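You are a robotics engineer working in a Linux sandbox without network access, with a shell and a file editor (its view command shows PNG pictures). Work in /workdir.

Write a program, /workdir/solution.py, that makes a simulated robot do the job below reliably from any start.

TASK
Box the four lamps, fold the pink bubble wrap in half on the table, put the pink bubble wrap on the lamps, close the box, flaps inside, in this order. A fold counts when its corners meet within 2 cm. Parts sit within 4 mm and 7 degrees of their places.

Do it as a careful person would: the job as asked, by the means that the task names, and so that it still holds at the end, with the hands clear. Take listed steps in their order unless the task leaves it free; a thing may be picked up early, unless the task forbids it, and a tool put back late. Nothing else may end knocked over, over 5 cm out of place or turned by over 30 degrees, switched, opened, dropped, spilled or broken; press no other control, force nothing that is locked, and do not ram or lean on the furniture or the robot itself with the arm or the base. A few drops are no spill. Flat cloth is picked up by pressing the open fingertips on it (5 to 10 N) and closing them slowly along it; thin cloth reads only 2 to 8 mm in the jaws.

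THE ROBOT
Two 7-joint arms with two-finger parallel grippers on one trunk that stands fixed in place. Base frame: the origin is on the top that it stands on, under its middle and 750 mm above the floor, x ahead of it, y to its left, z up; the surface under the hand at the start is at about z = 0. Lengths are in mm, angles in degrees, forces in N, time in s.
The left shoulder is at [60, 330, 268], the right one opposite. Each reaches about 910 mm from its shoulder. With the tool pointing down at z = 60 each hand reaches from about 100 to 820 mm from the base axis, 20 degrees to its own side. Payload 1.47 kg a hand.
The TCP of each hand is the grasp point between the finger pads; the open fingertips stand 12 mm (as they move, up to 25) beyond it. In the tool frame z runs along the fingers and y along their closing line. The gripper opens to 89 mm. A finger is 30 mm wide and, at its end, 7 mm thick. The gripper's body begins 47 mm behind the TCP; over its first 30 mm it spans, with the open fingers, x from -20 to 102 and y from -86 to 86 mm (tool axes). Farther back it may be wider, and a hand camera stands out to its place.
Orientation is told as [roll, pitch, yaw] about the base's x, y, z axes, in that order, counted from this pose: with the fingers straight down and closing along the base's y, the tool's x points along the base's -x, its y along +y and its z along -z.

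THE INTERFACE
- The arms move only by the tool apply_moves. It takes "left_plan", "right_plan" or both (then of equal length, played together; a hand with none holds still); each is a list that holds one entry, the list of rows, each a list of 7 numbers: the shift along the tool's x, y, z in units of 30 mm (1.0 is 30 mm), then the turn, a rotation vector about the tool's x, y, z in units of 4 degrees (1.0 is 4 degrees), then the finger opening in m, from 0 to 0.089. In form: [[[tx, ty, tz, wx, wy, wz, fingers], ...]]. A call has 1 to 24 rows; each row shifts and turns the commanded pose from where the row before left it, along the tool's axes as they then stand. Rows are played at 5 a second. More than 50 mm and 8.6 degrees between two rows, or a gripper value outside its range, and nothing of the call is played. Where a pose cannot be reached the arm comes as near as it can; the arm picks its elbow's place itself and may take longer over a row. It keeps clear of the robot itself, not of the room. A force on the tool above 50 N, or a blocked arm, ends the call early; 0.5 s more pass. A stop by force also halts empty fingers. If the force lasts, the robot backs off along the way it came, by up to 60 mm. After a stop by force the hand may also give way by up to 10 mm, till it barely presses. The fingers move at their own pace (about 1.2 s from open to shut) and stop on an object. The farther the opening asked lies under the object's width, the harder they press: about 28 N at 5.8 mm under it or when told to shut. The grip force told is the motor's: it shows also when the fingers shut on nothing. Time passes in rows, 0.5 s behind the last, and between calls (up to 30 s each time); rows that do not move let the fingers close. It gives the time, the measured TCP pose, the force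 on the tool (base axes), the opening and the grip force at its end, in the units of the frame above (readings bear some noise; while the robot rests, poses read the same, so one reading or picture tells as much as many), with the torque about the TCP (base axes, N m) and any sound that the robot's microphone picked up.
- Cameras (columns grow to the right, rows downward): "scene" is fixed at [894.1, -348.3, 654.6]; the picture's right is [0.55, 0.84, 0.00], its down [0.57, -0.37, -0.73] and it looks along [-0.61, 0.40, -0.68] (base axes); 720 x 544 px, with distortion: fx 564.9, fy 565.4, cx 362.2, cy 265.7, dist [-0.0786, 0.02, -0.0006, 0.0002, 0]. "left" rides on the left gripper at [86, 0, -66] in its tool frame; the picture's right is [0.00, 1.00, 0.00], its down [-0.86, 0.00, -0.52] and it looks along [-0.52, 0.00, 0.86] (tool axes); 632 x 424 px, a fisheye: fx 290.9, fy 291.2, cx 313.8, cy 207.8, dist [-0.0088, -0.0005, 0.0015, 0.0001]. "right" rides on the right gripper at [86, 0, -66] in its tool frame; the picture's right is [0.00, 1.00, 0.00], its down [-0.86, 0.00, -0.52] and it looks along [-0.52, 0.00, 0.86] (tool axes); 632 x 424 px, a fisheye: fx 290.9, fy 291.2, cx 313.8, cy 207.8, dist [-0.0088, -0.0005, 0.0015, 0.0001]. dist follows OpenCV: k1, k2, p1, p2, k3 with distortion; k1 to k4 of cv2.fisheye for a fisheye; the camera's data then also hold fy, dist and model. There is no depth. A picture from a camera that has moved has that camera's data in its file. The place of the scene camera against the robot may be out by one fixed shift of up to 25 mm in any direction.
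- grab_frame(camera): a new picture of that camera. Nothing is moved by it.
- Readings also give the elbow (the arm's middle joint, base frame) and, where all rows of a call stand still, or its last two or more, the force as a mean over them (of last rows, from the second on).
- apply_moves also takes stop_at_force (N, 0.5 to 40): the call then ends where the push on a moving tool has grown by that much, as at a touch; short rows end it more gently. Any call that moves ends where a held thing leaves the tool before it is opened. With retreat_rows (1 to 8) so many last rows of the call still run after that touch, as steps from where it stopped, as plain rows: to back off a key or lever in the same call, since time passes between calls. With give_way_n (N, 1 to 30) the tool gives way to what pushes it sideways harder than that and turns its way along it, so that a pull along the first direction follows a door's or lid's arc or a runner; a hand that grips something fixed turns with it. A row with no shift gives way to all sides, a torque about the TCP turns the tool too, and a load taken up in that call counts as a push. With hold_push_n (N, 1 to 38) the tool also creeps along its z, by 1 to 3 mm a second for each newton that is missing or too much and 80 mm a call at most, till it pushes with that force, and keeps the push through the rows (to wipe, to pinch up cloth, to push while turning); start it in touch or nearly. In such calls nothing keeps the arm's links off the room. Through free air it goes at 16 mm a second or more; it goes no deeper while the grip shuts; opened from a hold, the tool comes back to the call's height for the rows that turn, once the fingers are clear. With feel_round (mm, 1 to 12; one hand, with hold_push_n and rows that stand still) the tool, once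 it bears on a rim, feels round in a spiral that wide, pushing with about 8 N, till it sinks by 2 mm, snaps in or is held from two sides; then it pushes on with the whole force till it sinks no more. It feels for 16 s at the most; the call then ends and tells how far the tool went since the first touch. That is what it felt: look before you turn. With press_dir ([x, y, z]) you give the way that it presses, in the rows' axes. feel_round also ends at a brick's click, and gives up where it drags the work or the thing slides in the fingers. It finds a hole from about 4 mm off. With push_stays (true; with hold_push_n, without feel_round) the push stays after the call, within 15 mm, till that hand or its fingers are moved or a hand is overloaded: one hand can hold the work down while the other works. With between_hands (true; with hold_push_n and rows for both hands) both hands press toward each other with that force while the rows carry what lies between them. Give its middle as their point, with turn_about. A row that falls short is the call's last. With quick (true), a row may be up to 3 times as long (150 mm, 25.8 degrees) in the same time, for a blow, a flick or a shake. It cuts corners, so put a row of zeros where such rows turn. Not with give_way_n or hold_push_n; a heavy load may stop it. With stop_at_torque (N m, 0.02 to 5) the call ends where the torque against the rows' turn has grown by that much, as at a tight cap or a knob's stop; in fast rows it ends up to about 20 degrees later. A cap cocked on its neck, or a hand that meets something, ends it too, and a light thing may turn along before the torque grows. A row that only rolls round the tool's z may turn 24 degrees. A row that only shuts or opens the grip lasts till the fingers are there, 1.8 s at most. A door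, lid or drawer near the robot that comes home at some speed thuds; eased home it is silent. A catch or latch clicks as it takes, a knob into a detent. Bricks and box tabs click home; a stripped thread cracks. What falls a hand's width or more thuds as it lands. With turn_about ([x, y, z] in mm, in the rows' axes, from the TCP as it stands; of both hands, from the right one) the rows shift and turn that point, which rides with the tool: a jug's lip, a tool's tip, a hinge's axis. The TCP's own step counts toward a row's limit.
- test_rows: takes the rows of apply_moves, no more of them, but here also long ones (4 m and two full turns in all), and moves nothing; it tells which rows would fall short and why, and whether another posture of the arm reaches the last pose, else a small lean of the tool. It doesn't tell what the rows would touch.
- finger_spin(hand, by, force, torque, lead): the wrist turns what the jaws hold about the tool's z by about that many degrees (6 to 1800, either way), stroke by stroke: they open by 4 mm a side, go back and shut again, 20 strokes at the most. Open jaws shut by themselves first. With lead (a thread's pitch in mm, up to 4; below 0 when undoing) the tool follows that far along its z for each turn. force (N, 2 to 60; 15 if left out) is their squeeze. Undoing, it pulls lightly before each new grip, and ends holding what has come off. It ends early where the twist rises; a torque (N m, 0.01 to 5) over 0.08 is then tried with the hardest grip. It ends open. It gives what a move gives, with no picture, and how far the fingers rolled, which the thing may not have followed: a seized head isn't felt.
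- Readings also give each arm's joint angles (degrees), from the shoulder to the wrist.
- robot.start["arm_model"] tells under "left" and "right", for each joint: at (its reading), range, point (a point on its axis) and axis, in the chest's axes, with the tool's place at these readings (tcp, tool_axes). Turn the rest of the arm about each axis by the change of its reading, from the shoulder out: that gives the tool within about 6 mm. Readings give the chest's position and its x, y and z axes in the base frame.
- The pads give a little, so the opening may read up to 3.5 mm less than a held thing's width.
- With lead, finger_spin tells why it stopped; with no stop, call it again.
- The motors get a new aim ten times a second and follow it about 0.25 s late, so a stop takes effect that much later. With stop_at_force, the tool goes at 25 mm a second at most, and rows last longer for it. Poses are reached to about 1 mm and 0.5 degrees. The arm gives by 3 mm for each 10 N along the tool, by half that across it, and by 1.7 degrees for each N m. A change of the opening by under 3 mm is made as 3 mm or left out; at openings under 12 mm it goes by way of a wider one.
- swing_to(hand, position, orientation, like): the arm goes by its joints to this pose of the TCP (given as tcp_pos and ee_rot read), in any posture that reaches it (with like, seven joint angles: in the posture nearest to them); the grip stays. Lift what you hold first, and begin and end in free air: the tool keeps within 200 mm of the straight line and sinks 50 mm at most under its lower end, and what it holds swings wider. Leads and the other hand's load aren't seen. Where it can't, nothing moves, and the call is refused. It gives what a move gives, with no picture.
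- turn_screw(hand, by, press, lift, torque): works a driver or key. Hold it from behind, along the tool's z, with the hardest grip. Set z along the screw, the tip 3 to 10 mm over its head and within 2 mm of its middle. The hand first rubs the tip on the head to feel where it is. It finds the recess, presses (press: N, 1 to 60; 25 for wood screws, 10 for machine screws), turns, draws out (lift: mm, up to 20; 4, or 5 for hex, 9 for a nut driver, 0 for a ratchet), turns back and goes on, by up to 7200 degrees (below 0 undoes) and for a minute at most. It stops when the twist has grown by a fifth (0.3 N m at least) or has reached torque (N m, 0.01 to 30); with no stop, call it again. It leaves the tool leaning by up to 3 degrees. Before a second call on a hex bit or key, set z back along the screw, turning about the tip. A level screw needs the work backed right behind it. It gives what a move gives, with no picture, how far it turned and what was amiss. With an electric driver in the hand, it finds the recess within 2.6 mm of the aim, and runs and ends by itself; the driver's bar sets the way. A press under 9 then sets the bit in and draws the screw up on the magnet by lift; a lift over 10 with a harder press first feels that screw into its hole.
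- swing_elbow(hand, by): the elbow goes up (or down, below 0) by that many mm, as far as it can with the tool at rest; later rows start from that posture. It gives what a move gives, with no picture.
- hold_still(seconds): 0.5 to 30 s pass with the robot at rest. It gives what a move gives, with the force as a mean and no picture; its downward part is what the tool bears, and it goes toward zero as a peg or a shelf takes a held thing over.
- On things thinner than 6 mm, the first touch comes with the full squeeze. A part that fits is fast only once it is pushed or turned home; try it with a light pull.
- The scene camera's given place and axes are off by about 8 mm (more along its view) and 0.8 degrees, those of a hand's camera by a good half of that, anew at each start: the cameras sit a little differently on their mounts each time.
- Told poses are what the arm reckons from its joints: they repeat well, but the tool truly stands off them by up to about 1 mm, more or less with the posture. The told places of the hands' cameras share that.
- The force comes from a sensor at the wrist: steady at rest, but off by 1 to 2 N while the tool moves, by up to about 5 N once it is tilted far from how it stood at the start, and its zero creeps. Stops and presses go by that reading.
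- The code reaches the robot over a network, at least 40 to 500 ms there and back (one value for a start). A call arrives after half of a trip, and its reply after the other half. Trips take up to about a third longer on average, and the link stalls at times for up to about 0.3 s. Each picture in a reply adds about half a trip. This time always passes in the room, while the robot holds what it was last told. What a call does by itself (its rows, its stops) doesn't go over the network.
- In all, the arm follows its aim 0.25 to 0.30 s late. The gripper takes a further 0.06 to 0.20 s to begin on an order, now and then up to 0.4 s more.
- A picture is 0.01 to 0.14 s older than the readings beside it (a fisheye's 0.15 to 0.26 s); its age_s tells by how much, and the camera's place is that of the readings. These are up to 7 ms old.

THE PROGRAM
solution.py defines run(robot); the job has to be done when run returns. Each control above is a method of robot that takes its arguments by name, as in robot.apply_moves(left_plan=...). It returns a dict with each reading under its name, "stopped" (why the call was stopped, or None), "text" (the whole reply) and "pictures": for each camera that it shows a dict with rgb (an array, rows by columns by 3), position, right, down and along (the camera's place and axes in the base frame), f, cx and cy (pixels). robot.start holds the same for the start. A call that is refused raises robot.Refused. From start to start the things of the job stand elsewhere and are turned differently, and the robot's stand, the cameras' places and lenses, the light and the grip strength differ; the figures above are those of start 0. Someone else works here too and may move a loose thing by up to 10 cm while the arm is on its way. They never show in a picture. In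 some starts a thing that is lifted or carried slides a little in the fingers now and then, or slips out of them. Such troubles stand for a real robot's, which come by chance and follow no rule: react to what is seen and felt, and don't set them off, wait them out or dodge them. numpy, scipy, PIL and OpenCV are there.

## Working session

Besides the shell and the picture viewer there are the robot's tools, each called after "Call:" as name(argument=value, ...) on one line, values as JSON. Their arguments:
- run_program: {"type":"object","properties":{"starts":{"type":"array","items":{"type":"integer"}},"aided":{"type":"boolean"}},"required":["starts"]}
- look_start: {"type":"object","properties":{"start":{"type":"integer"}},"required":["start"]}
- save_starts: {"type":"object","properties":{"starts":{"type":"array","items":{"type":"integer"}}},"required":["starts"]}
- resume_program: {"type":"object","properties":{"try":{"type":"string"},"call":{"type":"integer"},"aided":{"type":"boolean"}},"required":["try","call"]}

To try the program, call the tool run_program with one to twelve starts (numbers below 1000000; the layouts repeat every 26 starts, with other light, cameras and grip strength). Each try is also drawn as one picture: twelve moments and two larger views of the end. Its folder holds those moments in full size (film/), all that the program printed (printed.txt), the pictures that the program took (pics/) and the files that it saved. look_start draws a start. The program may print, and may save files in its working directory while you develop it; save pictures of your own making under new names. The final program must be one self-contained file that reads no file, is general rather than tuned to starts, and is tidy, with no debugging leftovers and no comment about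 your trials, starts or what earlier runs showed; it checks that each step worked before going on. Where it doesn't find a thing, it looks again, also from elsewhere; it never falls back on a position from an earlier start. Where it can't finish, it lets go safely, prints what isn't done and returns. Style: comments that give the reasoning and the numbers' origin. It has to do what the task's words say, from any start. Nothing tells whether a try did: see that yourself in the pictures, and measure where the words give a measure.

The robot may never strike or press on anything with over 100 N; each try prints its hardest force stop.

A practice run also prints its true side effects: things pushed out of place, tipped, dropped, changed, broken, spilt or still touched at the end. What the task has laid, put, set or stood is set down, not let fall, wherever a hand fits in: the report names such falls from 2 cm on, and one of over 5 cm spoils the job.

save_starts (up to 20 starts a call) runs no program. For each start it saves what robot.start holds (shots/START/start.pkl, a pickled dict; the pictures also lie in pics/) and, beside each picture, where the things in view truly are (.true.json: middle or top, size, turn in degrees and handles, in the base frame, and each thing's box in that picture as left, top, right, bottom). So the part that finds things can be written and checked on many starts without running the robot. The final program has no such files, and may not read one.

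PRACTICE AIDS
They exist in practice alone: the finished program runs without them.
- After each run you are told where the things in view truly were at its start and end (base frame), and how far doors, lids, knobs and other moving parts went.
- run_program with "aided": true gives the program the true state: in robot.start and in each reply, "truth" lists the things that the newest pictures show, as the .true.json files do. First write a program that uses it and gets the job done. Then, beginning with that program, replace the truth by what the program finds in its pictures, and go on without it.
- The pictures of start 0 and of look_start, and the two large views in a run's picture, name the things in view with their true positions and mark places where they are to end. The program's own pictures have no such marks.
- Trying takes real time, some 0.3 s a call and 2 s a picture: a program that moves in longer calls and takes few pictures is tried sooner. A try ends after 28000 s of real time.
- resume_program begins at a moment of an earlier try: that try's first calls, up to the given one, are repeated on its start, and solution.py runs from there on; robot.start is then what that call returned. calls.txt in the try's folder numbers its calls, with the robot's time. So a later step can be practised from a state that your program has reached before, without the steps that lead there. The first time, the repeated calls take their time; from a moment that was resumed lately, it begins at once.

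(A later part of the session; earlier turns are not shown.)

View /workdir/dev/a.png

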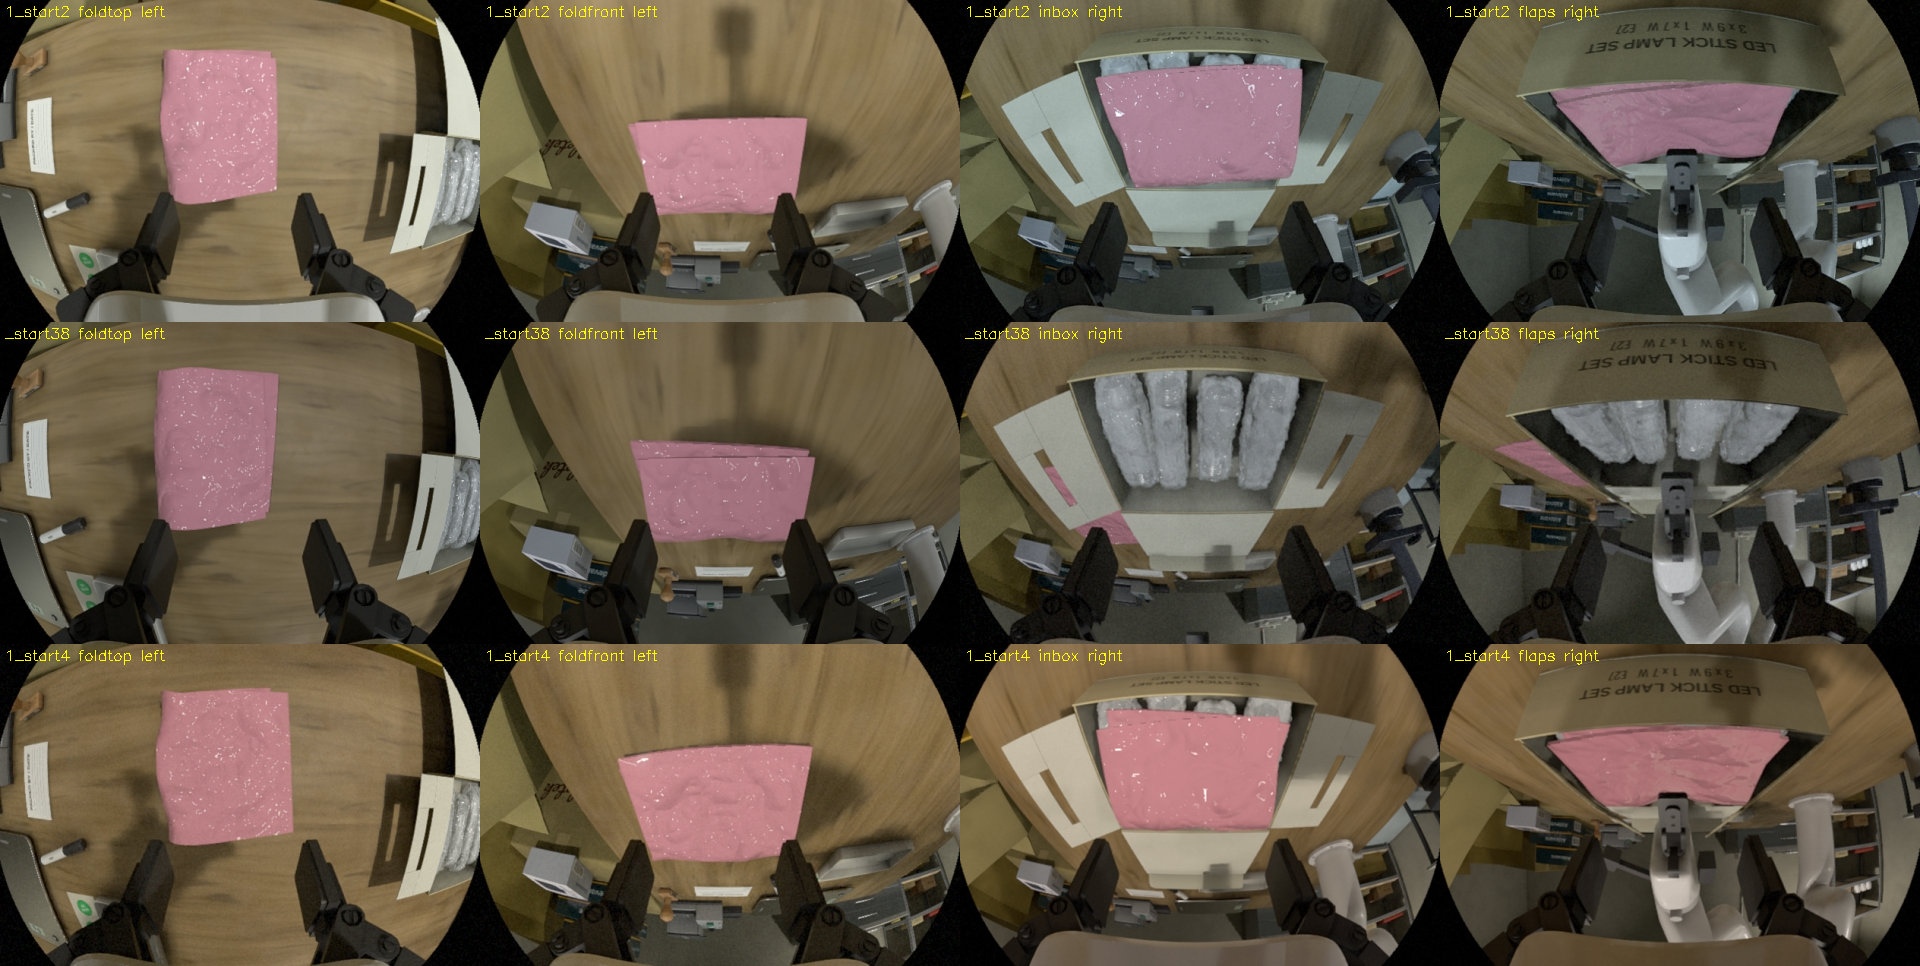

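```bash
cd /workdir/dev; ls; cat lib.py
```

```text
a.png
b.png
close1.py
common.py
e1.py
e10.py
e11.py
e12.py
e13.py
e14.py
e15.py
e16.py
e17.py
e18.py
e19.py
e2.py
e20.py
e21.py
e22.py
e3.py
e4.py
e5.py
e6.py
e7.py
e8.py
e9.py
lay0.png
lay1.png
layouts.py
lib.py
logs.py
m0.png
m1.png
mk.sh
mont.py
pipe.py
pipe2.py
steps.py
var.py
wrap1.py
import time, json, pickle
import numpy as np, cv2
from scipy.spatial.transform import Rotation as Rot, Slerp
R0=np.diag([-1.,1.,-1.])
Z=np.array([0,0,1.])
def unit(v): v=np.asarray(v,float); return v/np.linalg.norm(v)
def rpy2R(r): return Rot.from_euler('xyz',r,degrees=True).as_matrix()@R0
def R2rpy(R): return Rot.from_matrix(R@R0).as_euler('xyz',degrees=True)
def rot(axis,deg): return Rot.from_rotvec(unit(axis)*np.radians(deg)).as_matrix()
def down(yaw): return rpy2R([0,0,yaw])
def frame(z,x):
    z=unit(z); x=np.asarray(x,float); x=unit(x-z*(x@z)); return np.column_stack([x,np.cross(z,x),z])
np.set_printoptions(precision=1,suppress=True,linewidth=200)
BASE={'left':np.array([60,330,0.]),'right':np.array([60,-330,0.])}
def heading(d): return np.degrees(np.arctan2(d[1],d[0]))
def azim(h,p,R=R0): return heading(p-R[:,2]*247-BASE[h])
def split(R):
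    ax=np.cross(-Z,R[:,2]); n=np.linalg.norm(ax)
    t=ax/n*np.arctan2(n,-R[2,2]) if n>1e-9 else np.zeros(3)
    x=Rot.from_rotvec(-t).as_matrix()@R[:,0]
    return heading(-x),t
def easy(h,p,yaw):
    rho=(yaw-azim(h,np.asarray(p,float)))%360
    return yaw if 90<=rho<=270 else yaw+180
def lean(toward,deg): return rot(np.cross(Z,toward),deg)
class Bot:
    def __init__(s,robot):
        s.r=robot; s.last=robot.start; s.truth={}; s.take(robot.start); s.n=0
        s.p={};s.R={};s.g={}; s.model=robot.start.get('arm_model') or MODEL
        for h in('left','right'): s.sync(h); s.g[h]=min(89,s.last[h+'_grip_width']+0.3)
    def take(s,rep):
        if 'left_tcp_pos' in rep: s.last=rep
        s.rep=rep
        if rep.get('heard'): print('  HEARD',rep['heard'],rep.get('clock'))
        tr=rep.get('truth')
        if tr:
            if isinstance(tr,dict): tr=tr.get('things',tr)
            for t in tr:
                n=t['name']
                if 'wrapped lamp' in n: n='lamp%d'%round(max(t['size']))
                s.truth[n]=t
        return rep
    def pos(s,h): return np.array(s.last[h+'_tcp_pos'],float)
    def ori(s,h): return rpy2R(s.last[h+'_ee_rot'])
    def force(s,h): return np.array(s.last[h+'_ft_force'],float)
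    def width(s,h): return s.last[h+'_grip_width']
    def sync(s,h): s.p[h]=s.pos(h); s.R[h]=s.ori(h)
    def poses(s,h,way,step=45,turn=8):
        p,R,g=s.p[h],s.R[h],s.g[h]; out=[]
        q7=s.last[h+'_joint angles'][6]
        yaw,t=split(R); want=azim(h,p,R)+(q7+180 if h=='left' else 180-q7); yaw+=360*round((want-yaw)/360)
        for w in way:
            q=p if w[0] is None else np.asarray(w[0],float); Q=R if len(w)<2 or w[1] is None else w[1]; f=g if len(w)<3 or w[2] is None else w[2]
            yaw2,t2=split(Q); az=azim(h,q,Q)
            yaw2=az+(yaw2-az)%360
            if Q is R: yaw2=yaw
            n=max(1,int(np.ceil(max(np.linalg.norm(q-p)/step,(abs(yaw2-yaw)+np.degrees(np.linalg.norm(t2-t)))/turn)-1e-6)), w[3] if len(w)>3 else 1)
            for i in range(1,n+1):
                k=i/n; out.append((p+(q-p)*k,Rot.from_rotvec(t+(t2-t)*k).as_matrix()@down(yaw+(yaw2-yaw)*k),g+(f-g)*k))
            p,R,g,yaw,t=q,Q,f,yaw2,t2
        return out
    def rows(s,h,poses):
        p,R=s.p[h],s.R[h]; rows=[]
        for q,Q,g in poses:
            rows.append([*(R.T@(q-p)/30),*(np.degrees(Rot.from_matrix(R.T@Q).as_rotvec())/4),min(max(g,0),89)/1000]); p,R=q,Q
        return [[float(x) for x in r] for r in rows]
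    def play(s,plans,**kw):
        n=max(len(v) for v in plans.values())
        plans={h:v+[v[-1]]*(n-len(v)) for h,v in plans.items()}
        for i in range(0,n,24):
            rep=s.take(s.r.apply_moves(**{h+'_plan':[s.rows(h,v[i:i+24])] for h,v in plans.items()},**kw))
            for h,v in plans.items(): s.p[h],s.R[h],s.g[h]=v[i:i+24][-1]
            for h in plans:
                e=np.linalg.norm(s.pos(h)-s.p[h])
                if e>30 and not rep['stopped'] and 'hold_push_n' not in kw: s.st(h,'SHORT'); raise RuntimeError('short')
            if rep['stopped'] and 'blocked' in rep['stopped']: raise RuntimeError(rep['stopped'])
            if rep['stopped'] or 'hold_push_n' in kw or 'give_way_n' in kw:
                for h in plans: s.sync(h)
            if rep['stopped']:
                if 'as was asked' not in rep['stopped']: print('   stopped:',rep['stopped'][:120])
                break
        return rep
    def go(s,h,*way,step=45,turn=8,**kw):
        return s.play({h:s.poses(h,way,step,turn)},**kw)
    def grip(s,h,g,n=1,**kw): return s.play({h:[(s.p[h],s.R[h],g)]*n},**kw)
    def look(s,c='scene'):
        rep=s.take(s.r.grab_frame(camera=c)); return rep['pictures'][c]
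    def st(s,h,tag=''):
        print(tag,h,'t=%.1f'%s.last['clock'],'pos',s.pos(h),'err',s.pos(h)-s.p[h],'rot',s.last[h+'_ee_rot'],'F',s.force(h),'w',s.width(h),'gf',s.last[h+'_grasp_force'],'q',np.array(s.last[h+'_joint angles']).astype(int))
    def boxst(s,tag=''):
        t=s.truth; b=t['mailer box']
        print(tag,'BOX %d %d %d'%(*b['centre'][:2],b['yaw']),' '.join('%s%.1f'%(k[11:13],t[k]['now']) for k in sorted(t) if k.startswith('mailer box ')))
    def boxframe(s):
        t=s.truth; c=np.array(t['mailer box']['centre'],float); c[2]=0
        yw=t['mailer box']['yaw']; u=np.array([np.cos(np.radians(yw)),np.sin(np.radians(yw)),0]); v=np.cross(Z,u)
        return c,u,v
def tip(g): return 12+np.sqrt(55**2-(35.47-(88.7-g)/2)**2)-42.04
def wst(b,tag=''):
    w=b.truth['pink bubble wrap']; C=np.array(w['own_corners'])
    ex=unit(C[3]-C[0]); ey=np.cross(Z,ex)
    d=[(int((C[i]-C[j])@ex),int((C[i]-C[j])@ey)) for i,j in((1,0),(2,3))]
    print(tag,'WRAP',C.astype(int).tolist(),'top',w['top_z'],'d',d,'gaps %.0f %.0f'%(np.linalg.norm(C[0]-C[1]),np.linalg.norm(C[2]-C[3])))
def key(robot): return int(robot.start['pictures']['scene']['position'][0])
def lampst(b,tag=''):
    c,u,v=b.boxframe(); yaw=np.degrees(np.arctan2(u[1],u[0]))
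    print(tag,'box',c[:2],'%.0f'%yaw,[(n[4:],int(round((np.array(t['centre'])-c)@u)),int(round((np.array(t['centre'])-c)@v)),int(t['centre'][2]),int((t['yaw']-yaw+90)%180-90),t['tilt']) for n,t in b.truth.items() if n[:4]=='lamp' and n!='lamps' and np.linalg.norm(np.array(t['centre'])-c)<130])
from scipy.optimize import least_squares
CHEST=np.array([0,0,268.])
def fk(m,q):
    R=np.eye(3); t=np.zeros(3)
    for a,pt,ax,qi in zip(m['at'],m['point'],m['axis'],q):
        Q=rot(ax,qi-a); t=t+R@(np.array(pt)-Q@np.array(pt)); R=R@Q
    return R@np.array(m['tcp'])+t+CHEST, R@np.array(m['tool_axes']).T
def ik(m,h,p,R):
    sg=1 if h=='right' else -1; az=azim(h,p,R); rho=(split(R)[0]-az)%360
    lo,hi=np.array(m['range']).T; free=[0,1,3,4,5,6]
    def full(x): return np.insert(x,2,0)
    def res(x):
        q,Q=fk(m,full(x)); return np.r_[q-p,200*Rot.from_matrix(Q@R.T).as_rotvec()]
    x0=np.clip([sg*az,0,115,0,65,sg*(180-rho)],lo[free]+1,hi[free]-1)
    r=least_squares(res,x0,bounds=(lo[free],hi[free]),max_nfev=60)
    return full(r.x),np.linalg.norm(r.fun)
def swing(b,h,p,R):
    p=np.array(p,float); q,e=ik(b.model[h],h,p,R)
    b.take(b.r.swing_to(hand=h,position=[float(x) for x in p],orientation=[float(x) for x in R2rpy(R)],like=[float(x) for x in q]))
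    b.p[h],b.R[h]=p,R; print('swing',q.astype(int),'%.1f'%e); b.st(h)
MODEL={'left': {'at': [79.99, -50.97, -43.08, 125.3, -32.22, 95.69, -134.1], 'range': [[-175.0, 175.0], [-116.0, 118.0], [-175.0, 175.0], [-3.0, 181.0], [-175.0, 175.0], [-95.0, 178.0], [-175.0, 175.0]], 'point': [[60.0, 330.0, 0.0], [60.0, 330.0, 0.0], [20.5, 554.2, 184.5], [60.0, 536.6, 214.3], [322.2, 325.2, 313.5], [322.2, 325.2, 313.5], [375.0, 270.6, 216.5]], 'axis': [[0.0, 0.0, -1.0], [0.9848, 0.1738, 0.0], [0.135, -0.765, -0.6297], [0.6446, 0.5504, -0.5306], [-0.6922, 0.7149, -0.0992], [0.7185, 0.6956, -0.0001], [0.0001, 0.0001, 1.0]], 'slides': [False, False, False, False, False, False, False], 'tcp': [375.0, 270.6, 66.7], 'tool_axes': [[-1.0, 0.0004, 0.0001], [0.0004, 1.0, -0.0001], [-0.0001, -0.0001, -1.0]]}, 'right': {'at': [44.55, -15.01, -6.7, 119.79, -1.81, 75.13, -141.44], 'range': [[-175.0, 175.0], [-116.0, 118.0], [-175.0, 175.0], [-3.0, 181.0], [-175.0, 175.0], [-95.0, 178.0], [-175.0, 175.0]], 'point': [[60.0, -330.0, 0.0], [60.0, -330.0, 0.0], [5.9, -383.3, 283.0], [46.1, -352.3, 296.5], [322.1, -135.6, 283.5], [322.1, -135.6, 283.5], [381.5, -88.2, 186.5]], 'axis': [[0.0, 0.0, 1.0], [-0.7016, 0.7126, 0.0], [-0.1846, -0.1818, 0.9659], [-0.6164, 0.7868, 0.0302], [0.756, 0.6022, -0.2566], [-0.6231, 0.7822, -0.0002], [0.0002, -0.0001, -1.0]], 'slides': [False, False, False, False, False, False, False], 'tcp': [381.6, -88.2, 36.7], 'tool_axes': [[-1.0, 0.0003, -0.0002], [0.0003, 1.0, -0.0001], [0.0002, -0.0001, -1.0]]}}
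def viewpose(target,dist,az,tilt,off=21):
    """camera looks along heading az, tilt degrees from the vertical"""
    f=np.array([np.cos(np.radians(az)),np.sin(np.radians(az)),0]); d=f*np.sin(np.radians(tilt))-Z*np.cos(np.radians(tilt))
    R=lean(-f,tilt-off)@down(az)
    return np.asarray(target,float)-d*dist-R@np.array([86,0,-66.]),R
```

```bash
cd /workdir/dev; cat pipe.py; echo ------------; cat pipe2.py
```

```text
def sind(a): return np.sin(np.radians(a))
def cosd(a): return np.cos(np.radians(a))
def dirv(a): return np.array([cosd(a),sind(a),0.])
PARK={'left':np.array([330,480,300.]),'right':np.array([330,-480,300.])}
def hold(b,t): b.take(b.r.hold_still(seconds=t))
def park(b,hs=('left','right')):
    b.play({h:b.poses(h,[(np.array([*b.p[h][:2],max(b.p[h][2],250)]),),(PARK[h],down(azim(h,PARK[h])+(120 if h=='left' else -120)))]) for h in hs})
def swing(b,h,p,R):
    p=np.array(p,float); q,e=ik(b.model[h],h,p,R)
    b.take(b.r.swing_to(hand=h,position=[float(x) for x in p],orientation=[float(x) for x in R2rpy(R)],like=[float(x) for x in q]))
    b.p[h],b.R[h]=p,R
    if e>1: print('swing',q.astype(int),'%.1f'%e)
def Y0(b):
    t=b.truth
    return t['table']['top'][1] if 'table' in t else round((t['white weighing tray']['centre'][1]-308)/50)*50
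def drag(b,way,z=71,h='right'):
    c,u,v=b.boxframe(); a0=heading(u); way=[(c,a0)]+[(np.array([*T,0.]),a0 if a is None else a) for T,a in way]
    def pose(cc,a,z): return cc-dirv(a+90)*90+Z*z
    def cost(f):
        r0=(a0+f-azim(h,pose(c,a0,0)))%360
        return max(abs(r0+(a1-a0)-(azim(h,pose(T,a1,0))-azim(h,pose(c,a0,0)))-180) for T,a1 in way)
    f=min((0,180),key=cost)
    b.go(h,([*b.p[h][:2],max(b.p[h][2],230)],),(pose(c,a0,230),down(a0+f),24),(pose(c,a0,z),)); b.grip(h,0)
    ws=[]
    for (T0,a),(T1,a1) in zip(way,way[1:]):
        n=int(abs(a1-a)/6)+1
        ws+=[(pose(T0+(T1-T0)*i/n,a+(a1-a)*i/n,z),down(f+a+(a1-a)*i/n)) for i in range(1,n+1)]
    b.go(h,*ws,step=20)
    b.grip(h,24); b.go(h,(b.p[h]+Z*100,)); b.boxst('dragged')
def lamp(b,n,uu,zr=0,tipz=13):
    L=b.truth[n]; p=np.array(L['centre'],float); w=L['size'][0]; c,u,v=b.boxframe(); q=c+u*uu
    h=min(BASE,key=lambda h:max(np.linalg.norm((p-BASE[h])[:2]),np.linalg.norm(q-BASE[h])))
    o='left' if h=='right' else 'right'
    if np.linalg.norm(b.p[o]-PARK[o])>5: park(b,[o])
    b.go(h,([*b.p[h][:2],max(b.p[h][2],150)],),([p[0],p[1],170],down(easy(h,p,L['yaw']+90)),w+14),([p[0],p[1],tipz+tip(w)],))
    b.go(h,(None,None,w+1,2),(None,None,w-8,3),(None,None,w-8,1)); wd=b.width(h)
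    b.go(h,([p[0],p[1],120],None,None,3),(q+Z*120,down(easy(h,q,heading(v)))),(q+Z*(tipz+tip(w)+62),))
    b.go(h,(q+Z*(tipz+tip(w)+4+zr),),step=5,stop_at_force=3); zz=b.pos(h)[2]-tipz-tip(w)
    b.grip(h,wd+7)
    b.go(h,(b.p[h]+Z*60,),step=15); print(n,h,'w%.1f z%.0f'%(wd,zz),end='; ')
    return h
def spread(b,h,uu,g0,g):
    c,u,v=b.boxframe(); q=c+u*uu
    b.go(h,(q+Z*95,None,g0)); b.go(h,(q+Z*38,),step=6,stop_at_force=5); zz=b.pos(h)[2]
    b.go(h,(None,None,g,10)); print('spread z%.0f w%.0f'%(zz,b.width(h)),end='; '); b.go(h,(None,None,g-8,2),(b.p[h]+Z*70,))
def lamps(b):
    h=lamp(b,'lamp158',57); h=lamp(b,'lamp170',-57)
    spread(b,h,0,0,76)
    h=lamp(b,'lamp171',12)
    spread(b,h,-20,10,37)
    h=lamp(b,'lamp134',-20,8); print(); lampst(b)
def W_(b): return np.array(b.truth['pink bubble wrap']['own_corners'])
def wst(b,tag=''):
    w=b.truth['pink bubble wrap']; C=np.array(w['own_corners'])
    ex=unit(C[3]-C[0]); ey=np.cross(Z,ex)
    d=[(int((C[i]-C[j])@ex),int((C[i]-C[j])@ey)) for i,j in((1,0),(2,3))]
    print(tag,'top%d'%w['top_z'],'z',*C[:,2].astype(int),'yaw%d'%heading(ex),'d',*d,'gaps %.0f %.0f'%(np.linalg.norm(C[0]-C[1]),np.linalg.norm(C[2]-C[3])))
def wbox(b,tag=''):
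    c,u,v=b.boxframe(); w=b.truth['pink bubble wrap']
    f=lambda C:[(int((p-c)@u),int((p-c)@v)) for p in np.array(C)]
    wst(b,tag); print('   own',*f(w['own_corners']),'outline',*f(w['corners']))
def pinch(b,h,p,R,g,n=12,f=7,z=80):
    b.go(h,([p[0],p[1],z],R,g),([p[0],p[1],tip(g)+14],))
    b.go(h,([p[0],p[1],tip(g)-5],),step=3,stop_at_force=3)
    b.go(h,(None,None,g,1),(None,None,0,n),(None,None,0,2),hold_push_n=f)
def tilted(t,yaw=180): return rot(Z,yaw-180)@rot([1,0,0],-t)@down(180)
def lowtip(R,g):
    y=R[:,1]*np.sign(R[1,1])
    return R[:,2]*tip(g)+y*g/2
def release(b,h,R,g=70,out=0.7):
    f=b.p[h]+lowtip(R,7)
    b.go(h,*[(f-lowtip(R,k)+[0,out*max(0,k-15),0],R,k) for k in np.linspace(7,g,9)[1:]])
    b.go(h,(b.p[h]+[0,15,2],),(b.p[h]+[0,25,80],),step=20)
def nose(b):
    w=b.truth['pink bubble wrap']; C=np.array(w['corners']); C=C[np.argsort(C[:,1])][2:]; C=C[np.argsort(C[:,0])]
    return C.mean(0),heading(C[1]-C[0])
LAY=((30,120),(80,70),(120,35),(145,12))
def fold(b,psi=11.7,dy=0,X=590):
    h='left'; p=W_(b).mean(0)+[0,dy,0]; y0=Y0(b)
    swing(b,h,[p[0],p[1],200],down(180))
    pinch(b,h,p,down(180+psi),60); w=b.width(h)
    b.go(h,(b.p[h]+Z*180,down(180)),step=20)
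    R=tilted(45)
    def tcp(y,z): return np.array([X,y0+65+y,z])-R[:,2]*24
    b.go(h,(tcp(-20,170),R),step=15,turn=6)
    b.go(h,*[(tcp(y,z),) for y,z in LAY],step=12)
    release(b,h,R); hold(b,2); wst(b,'TABLE w%.1f'%w)
def regrip(b,zf=9,gg=19):
    h='left'; n,a=nose(b); R=tilted(45,180+a); g=66
    f=np.array([n[0],n[1]-18,zf])
    b.go(h,(f-lowtip(R,g)+[0,45,60],R,g),(f-lowtip(R,g)+[0,40,0],),step=20); b.go(h,(f-lowtip(R,g),),step=8)
    b.go(h,*[(f-lowtip(R,k),R,k) for k in np.linspace(g,gg,9)[1:]],(None,None,gg,3)); w=b.width(h)
    p=b.p[h].copy()
    b.go(h,(p+[0,-40,60],),(p+[0,-120,170],),(p+[0,-130,250],),step=15); print('regrip a%.1f w%.1f'%(a,w))
def inbox(b,vend=50,zend=56,gg=19):
    h='left'; c,u,v=b.boxframe(); R=tilted(45,180+heading(u))
    def tcp(y,z): return c+v*y+Z*z-lowtip(R,gg)
    b.go(h,(tcp(-40,255),R),step=20); hold(b,1); wbox(b,'hang')
    b.go(h,(tcp(-40,205),),(tcp(-35,175),),(tcp(-5,125),),(tcp(25,85),),(tcp(vend,zend),),step=12); wst(b,'laid')
    f=b.p[h]+lowtip(R,gg)
    b.go(h,*[(f-lowtip(R,k),R,k) for k in np.linspace(gg,70,7)[1:]])
    b.go(h,(b.p[h]+v*25+Z*10,),(b.p[h]+v*45+Z*30,),step=10); b.go(h,(b.p[h]+Z*100+v*30,),step=20); hold(b,1); wbox(b,'INBOX')
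def flap(b,sg,first,t=3):
    h='right'; c,u,v=b.boxframe()
    R=lean(-v,40)@down(heading(v))
    at=lambda uu,vv,z: c+u*sg*uu+v*vv+Z*z-R[:,2]*tip(0)
    if first: swing(b,h,at(150,-125,190),R)
    b.go(h,(at(150,-125,170),R,0),(at(150,-125,22),))
    b.go(h,*[(at(*w),) for w in ((150,-72,22),(148,-72,50),(140,-70,78),(122,-66,98),(100,-60,108),(72,-58,102),(55,-58,85))],step=14)
    b.go(h,(at(50,-58,71),),step=5); hold(b,t); f=b.force(h); b.boxst('flap %s'%f)
    b.go(h,(at(55,-58,90),),(at(70,-60,130),),(at(70,-90,170),),step=20)
def lidpts(b):
    c,u,v=b.boxframe(); H=c+v*91+Z*62
    e=lambda th:-v*cosd(th)+Z*sind(th)
    return c,u,v,H,e
def lidrod(b,ll=40):
    c,u,v,H,e=lidpts(b)
    RL=lean(v,ll)@down(heading(v)); zt=RL[:,2]; xt=RL[:,0]
    def at(th):
        n=-e(th-90)
        if th>90+ll: t=H+e(th)*176+zt*16-xt*16.5
        elif th>ll: t=H+e(th)*160+n*1.5-xt*15
        else: t=H+e(th)*np.interp(th,[12,ll],[150,130])+n*1.5+xt*15
        return t-zt*tip(0)
    return RL,at
def lower(b,thold=10):
    c,u,v,H,e=lidpts(b)
    RR=lean(-v,45)@down(heading(v))
    low=lambda R,g: (R[:,2]*tip(g)+R[:,0]*15*np.sign(-R[2,0]))
    g=80; q=c-v*72-low(RR,g); RL,at=lidrod(b); zt=RL[:,2]
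    p=at(188.5)
    swing(b,'left',p+v*40+Z*170,RL)
    b.play({'right':b.poses('right',[(q+Z*130,RR,g),(q+Z*115,None,g)]),'left':b.poses('left',[(p+v*25+Z*60,None,0,4),(p+v*25,None,0,3),(p,None,0,2)])}); b.boxst('ready'); wst(b)
    b.go('right',(q+Z*68,),step=12); b.go('right',(q+Z*58,),step=3); hold(b,thold); b.boxst('held %s'%b.force('right')); wst(b)
    b.go('left',*[(at(t),) for t in np.linspace(188.5,35,22)[1:]],step=25); b.boxst('lid35')
    b.go('right',(b.p['right']+Z*6,),(b.p['right']+Z*8-v*60,),step=15)
    RL,at=lidrod(b)
    b.go('left',*[(at(t),) for t in (28,20,14,12.2)]); b.boxst('lid12 %s'%b.force('left'))
def tuck(b,t1=30,t2=40):
    c,u,v,H,e=lidpts(b); RR=lean(-v,55)@down(heading(v)); g=80
    lead=RR[:,2]*tip(g)+RR[:,0]*15*np.sign(RR[2,0])
    Q=lambda vv,z: c+v*vv+Z*z-lead
    RL,at=lidrod(b)
    b.go('right',(Q(-135,106),RR))
    b.go('left',(at(4),),step=6)
    b.go('left',(at(-2),),step=2,stop_at_force=2); b.boxst('flat %s'%b.force('left')); hold(b,t1)
    b.go('left',(at(12.2),),step=12); b.boxst('bent')
    R=[(Q(a,z),RR,g) for a,z in ((-110,106),(-104,103),(-102,95),(-99,88),(-94,81),(-89,76),(-84,73),(-84,73),(-84,73),(-84,73),(-105,73),(-125,73),(-125,73))]
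    L=[(at(a),RL,0) for a in (12.2,)*7+(10.3,7.7,6.2,3.9,1.7,0)]
    b.play({'right':R,'left':L}); b.boxst('in %s'%b.force('left')); p=b.p['left'].copy()
    for t in (t2/2,t2/2): hold(b,t)
    b.go('left',(p+Z*28,),step=1.5); b.go('left',(p+Z*90,)); b.boxst('free')
    hold(b,15); b.boxst('later')
    if 'pink bubble wrap' in b.truth: wbox(b,'END')
------------
import copy
LOG=[]
def snap(b,h,tag):
    b.look(h); LOG.append(dict(tag=tag,cam=h,truth=copy.deepcopy(b.truth),seen=[t['name'] for t in (b.rep['truth']['things'] if isinstance(b.rep['truth'],dict) else b.rep['truth'])],p=b.pos(h) if h!='scene' else None,R=b.ori(h) if h!='scene' else None,g=b.width(h) if h!='scene' else None))
    pickle.dump(LOG,open('log.pkl','wb'))
def up(b,h,z=230):
    if b.p[h][2]<z-1: b.go(h,([*b.p[h][:2],z],))
def park(b,hs=('left','right')):
    for h in hs:
        if np.linalg.norm(b.p[h]-PARK[h])>5: up(b,h); swing(b,h,PARK[h],down(azim(h,PARK[h])+180))
def view(b,h,tag,target,dist,az,tilt):
    p,R=viewpose(target,dist,az,tilt); up(b,h,min(200,p[2]))
    try: swing(b,h,p,R)
    except b.r.Refused as e: print('refused',tag,str(e)[:60]); return
    hold(b,0.5); snap(b,h,tag)
def calib(b,h):
    w=W_(b).mean(0); a=heading(w-BASE[h]); d=np.linalg.norm((w-BASE[h])[:2]); t=BASE[h]+dirv(a)*min(d,560)
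    for k,(dist,az,tilt) in enumerate(((420,180,0),(300,100,20),(260,180,0),(300,260,20))): view(b,h,'cal%d'%k,t,dist,a+az,tilt)
def drag(b,way,g=24,z=71,h='right'):
    c,u,v=b.boxframe(); a0=heading(u); way=[(c,a0)]+[(np.array([*T,0.]),a0 if a is None else a) for T,a in way]
    def pose(cc,a,z): return cc-dirv(a+90)*90+Z*z
    def cost(f):
        r0=(a0+f-azim(h,pose(c,a0,0)))%360
        return max(abs(r0+(a1-a0)-(azim(h,pose(T,a1,0))-azim(h,pose(c,a0,0)))-180) for T,a1 in way)
    f=min((0,180),key=cost)
    up(b,h); swing(b,h,pose(c,a0,230),down(a0+f)); b.grip(h,g); snap(b,h,'wall')
    b.go(h,(pose(c,a0,z),)); b.grip(h,0)
    ws=[]
    for (T0,a),(T1,a1) in zip(way,way[1:]):
        n=int(abs(a1-a)/6)+1
        ws+=[(pose(T0+(T1-T0)*i/n,a+(a1-a)*i/n,z),down(f+a+(a1-a)*i/n)) for i in range(1,n+1)]
    b.go(h,*ws,step=20)
    b.grip(h,24); b.go(h,(b.p[h]+Z*130,None,89))
def boxview(b,h,tag,az=180):
    c,u,v=b.boxframe(); view(b,h,tag,c+Z*50,300,heading(c-BASE[h])+az,0)
def lamp(b,n,uu,zr=0,tipz=13,dv=0):
    L=b.truth[n]; p=np.array(L['centre'],float); w=L['size'][0]; c,u,v=b.boxframe(); q=c+u*uu+v*dv
    h=min(BASE,key=lambda h:max(np.linalg.norm((p-BASE[h])[:2]),np.linalg.norm(q-BASE[h])))
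    park(b,['left' if h=='right' else 'right'])
    up(b,h,200); R=down(easy(h,p,L['yaw']+90)); swing(b,h,[p[0],p[1],200],R)
    b.go(h,([p[0],p[1],135],None,w+14,3),(None,None,None,2)); snap(b,h,'pre'+n)
    b.go(h,([p[0],p[1],tipz+tip(w)],))
    b.go(h,(None,None,w+1,2),(None,None,w-8,3),(None,None,w-8,1)); wd=b.width(h)
    b.go(h,([p[0],p[1],120],None,None,3),(q+Z*120,down(easy(h,q,heading(v)))),(q+Z*(tipz+tip(w)+68),),(None,None,None,2)); snap(b,h,'held'+n)
    b.go(h,(q+Z*(tipz+tip(w)+4+zr),),step=5,stop_at_force=5); zz=b.pos(h)[2]-tipz-tip(w)
    b.grip(h,wd+7)
    b.go(h,(b.p[h]+Z*60,),step=15); print(n[4:],h[0],'z%.0f'%zz,end='; ')
    return h
def lamps(b,dv):
    h=lamp(b,'lamp158',57); h=lamp(b,'lamp170',-57,dv=dv); boxview(b,h,'two')
    c,u,v=b.boxframe(); b.go(h,(c+Z*150,down(easy(h,c,heading(v))))); spread(b,h,0,0,76)
    h=lamp(b,'lamp171',12,dv=-dv); boxview(b,h,'three')
    c,u,v=b.boxframe(); b.go(h,(c+Z*150,down(easy(h,c,heading(v))))); spread(b,h,-20,10,37)
    h=lamp(b,'lamp134',-20,8); boxview(b,h,'four'); print()
def fold(b,psi=12.2,dy=0,X=590):
    h='left'; p=W_(b).mean(0)+[0,dy,0]; y0=Y0(b)
    up(b,h); swing(b,h,[p[0],p[1],200],down(180+psi)); hold(b,.5); snap(b,h,'prepinch')
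    pinch(b,h,p,down(180+psi),60); w=b.width(h)
    b.go(h,(b.p[h]+Z*180,down(180)),step=20)
    R=tilted(45)
    def tcp(y,z): return np.array([X,y0+65+y,z])-R[:,2]*24
    b.go(h,(tcp(-20,170),R),step=15,turn=6)
    b.go(h,*[(tcp(y,z),) for y,z in LAY],step=12)
    release(b,h,R); hold(b,1); wst(b,'TABLE')
    t=np.array([X,y0+130,0]); view(b,h,'foldtop',t,260,180,0); view(b,h,'foldfront',t-[0,40,0],200,90,40)
def regrip(b,zf=9,gg=19):
    h='left'; n,a=nose(b); R=tilted(45,180+a); g=66
    f=np.array([n[0],n[1]-18,zf])
    up(b,h,180); swing(b,h,f-lowtip(R,g)+[0,45,140],R); b.grip(h,g); snap(b,h,'prenose')
    b.go(h,(f-lowtip(R,g)+[0,45,60],R,g),(f-lowtip(R,g)+[0,40,0],),step=20); b.go(h,(f-lowtip(R,g),),step=8)
    b.go(h,*[(f-lowtip(R,k),R,k) for k in np.linspace(g,gg,9)[1:]],(None,None,gg,3)); w=b.width(h)
    p=b.p[h].copy()
    b.go(h,(p+[0,-40,60],),(p+[0,-120,170],),(p+[0,-130,250],),step=15)
def inbox(b,vend=50,zend=56,gg=19):
    h='left'; c,u,v=b.boxframe(); R=tilted(45,180+heading(u))
    def tcp(y,z): return c+v*y+Z*z-lowtip(R,gg)
    b.go(h,(tcp(-40,240),R),step=20); hold(b,1); snap(b,h,'hang')
    b.go(h,(tcp(-40,205),),(tcp(-35,175),),(tcp(-5,125),),(tcp(25,85),),(tcp(vend,zend),),step=12)
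    f=b.p[h]+lowtip(R,gg)
    b.go(h,*[(f-lowtip(R,k),R,k) for k in np.linspace(gg,70,7)[1:]])
    b.go(h,(b.p[h]+v*25+Z*10,),(b.p[h]+v*45+Z*30,),step=10); b.go(h,(b.p[h]+Z*120+v*90,),step=20); wbox(b,'INBOX')
def pin(b,vv=38,z=57):
    h='left'; c,u,v=b.boxframe(); R=tilted(50,180+heading(u)); at=lambda z:c+v*vv+Z*(z+5)-R[:,2]*tip(0)
    b.go(h,(at(150),R,0),(at(100),None,0,3)); b.go(h,(at(z),),step=6); wst(b,'PIN')
def lower(b,thold=10):
    c,u,v,H,e=lidpts(b)
    RR=lean(-v,45)@down(heading(v))
    low=lambda R,g: (R[:,2]*tip(g)+R[:,0]*15*np.sign(-R[2,0]))
    g=80; q=c-v*72-low(RR,g); RL,at=lidrod(b); zt=RL[:,2]
    p=at(188.5)
    b.go('right',(q+Z*130,RR,g),(q+Z*115,None,g,3)); snap(b,'right','flaps')
    b.go('right',(q+Z*68,),step=12); b.go('right',(q+Z*58,),step=3)
    b.go('left',(b.p['left']+Z*50,),(b.p['left']+Z*140+v*100,),step=20); swing(b,'left',p+v*40+Z*170,RL)
    b.go('left',(p+v*25+Z*60,None,0,4),(p+v*25,None,0,3),(p,None,0,2)); wst(b,'HELD')
    b.go('left',*[(at(t),) for t in np.linspace(188.5,35,22)[1:]],step=25); b.boxst('lid35')
    b.go('right',(b.p['right']+Z*6,),(b.p['right']+Z*8-v*60,),step=15)
    RL,at=lidrod(b)
    b.go('left',*[(at(t),) for t in (28,20,14,12.2)]); snap(b,'right','lid12')
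def flap(b,sg,first,t=3):
    h='right'; c,u,v=b.boxframe()
    R=lean(-v,40)@down(heading(v))
    at=lambda uu,vv,z: c+u*sg*uu+v*vv+Z*z-R[:,2]*tip(0)
    if first: up(b,h); swing(b,h,at(150,-125,190),R)
    b.go(h,(at(150,-125,170),R,0),(at(150,-125,22),))
    b.go(h,*[(at(*w),) for w in ((150,-72,22),(148,-72,50),(140,-70,78),(122,-66,98),(100,-60,108),(72,-58,102),(55,-58,85))],step=14)
    b.go(h,(at(50,-58,71),),step=5); hold(b,t)
    b.go(h,(at(55,-58,90),),(at(70,-60,130),),(at(70,-90,170),),step=20)
def tuck(b,t1=30,t2=30):
    c,u,v,H,e=lidpts(b); RR=lean(-v,55)@down(heading(v)); g=80
    lead=RR[:,2]*tip(g)+RR[:,0]*15*np.sign(RR[2,0])
    Q=lambda vv,z: c+v*vv+Z*z-lead
    RL,at=lidrod(b)
    b.go('right',(Q(-135,106),RR))
    b.go('left',(at(4),),step=6)
    b.go('left',(at(-2),),step=2,stop_at_force=2); snap(b,'right','flat'); hold(b,t1)
    b.go('left',(at(12.2),),step=12); b.boxst('bent')
    R=[(Q(a,z),RR,g) for a,z in ((-110,106),(-104,103),(-102,95),(-99,88),(-94,81),(-89,76),(-84,73),(-84,73),(-84,73),(-84,73),(-105,73),(-125,73),(-125,73))]
    L=[(at(a),RL,0) for a in (12.2,)*7+(10.3,7.7,6.2,3.9,1.7,0)]
    b.play({'right':R,'left':L}); p=b.p['left'].copy(); snap(b,'right','in')
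    hold(b,t2)
    b.go('left',(p+Z*28,),step=1.5); b.go('left',(p+Z*90,))
    b.go('right',(Q(-150,200),)); park(b,['left'])
    view(b,'right','shutfront',c+Z*50,280,90,45); view(b,'right','shutside',c+Z*50,280,180,45); b.boxst('later'); wst(b,'END')
def run(robot):
    b=Bot(robot); y0=Y0(b); b.take=lambda rep,f=b.take: f({k:v for k,v in rep.items() if k!='heard' or 'crack' in str(v)})
    view(b,'left','survey',[420,260,0],520,180,0); view(b,'right','survey',[380,-170,0],520,180,0)
    park(b,['left'])
    drag(b,[((430,y0-230),None),((430,y0-230),-90),((500,y0-265),-90)],g=40)
    calib(b,'right'); boxview(b,'right','empty'); boxview(b,'right','empty2',110); park(b,['right']); calib(b,'left'); view(b,'left','lamps',[310,y0+80,0],420,180,0)
    lamps(b,{894:3,1025:-3,796:5,413:-5}.get(key(robot),0)); lampst(b); park(b,['right'])
    fold(b); park(b,['left'])
    drag(b,[((480,y0-225),-90),((400,y0-120),0)]); boxview(b,'right','atF'); park(b,['right'])
    regrip(b); inbox(b); c,u,v=b.boxframe(); view(b,'right','inbox',c+Z*55-v*20,200,90,40); b.go('right',(b.p['right']-v*60+Z*30,))
    pin(b); flap(b,1,True); flap(b,-1,False); wst(b,'FLAPS')
    lower(b); tuck(b)
```

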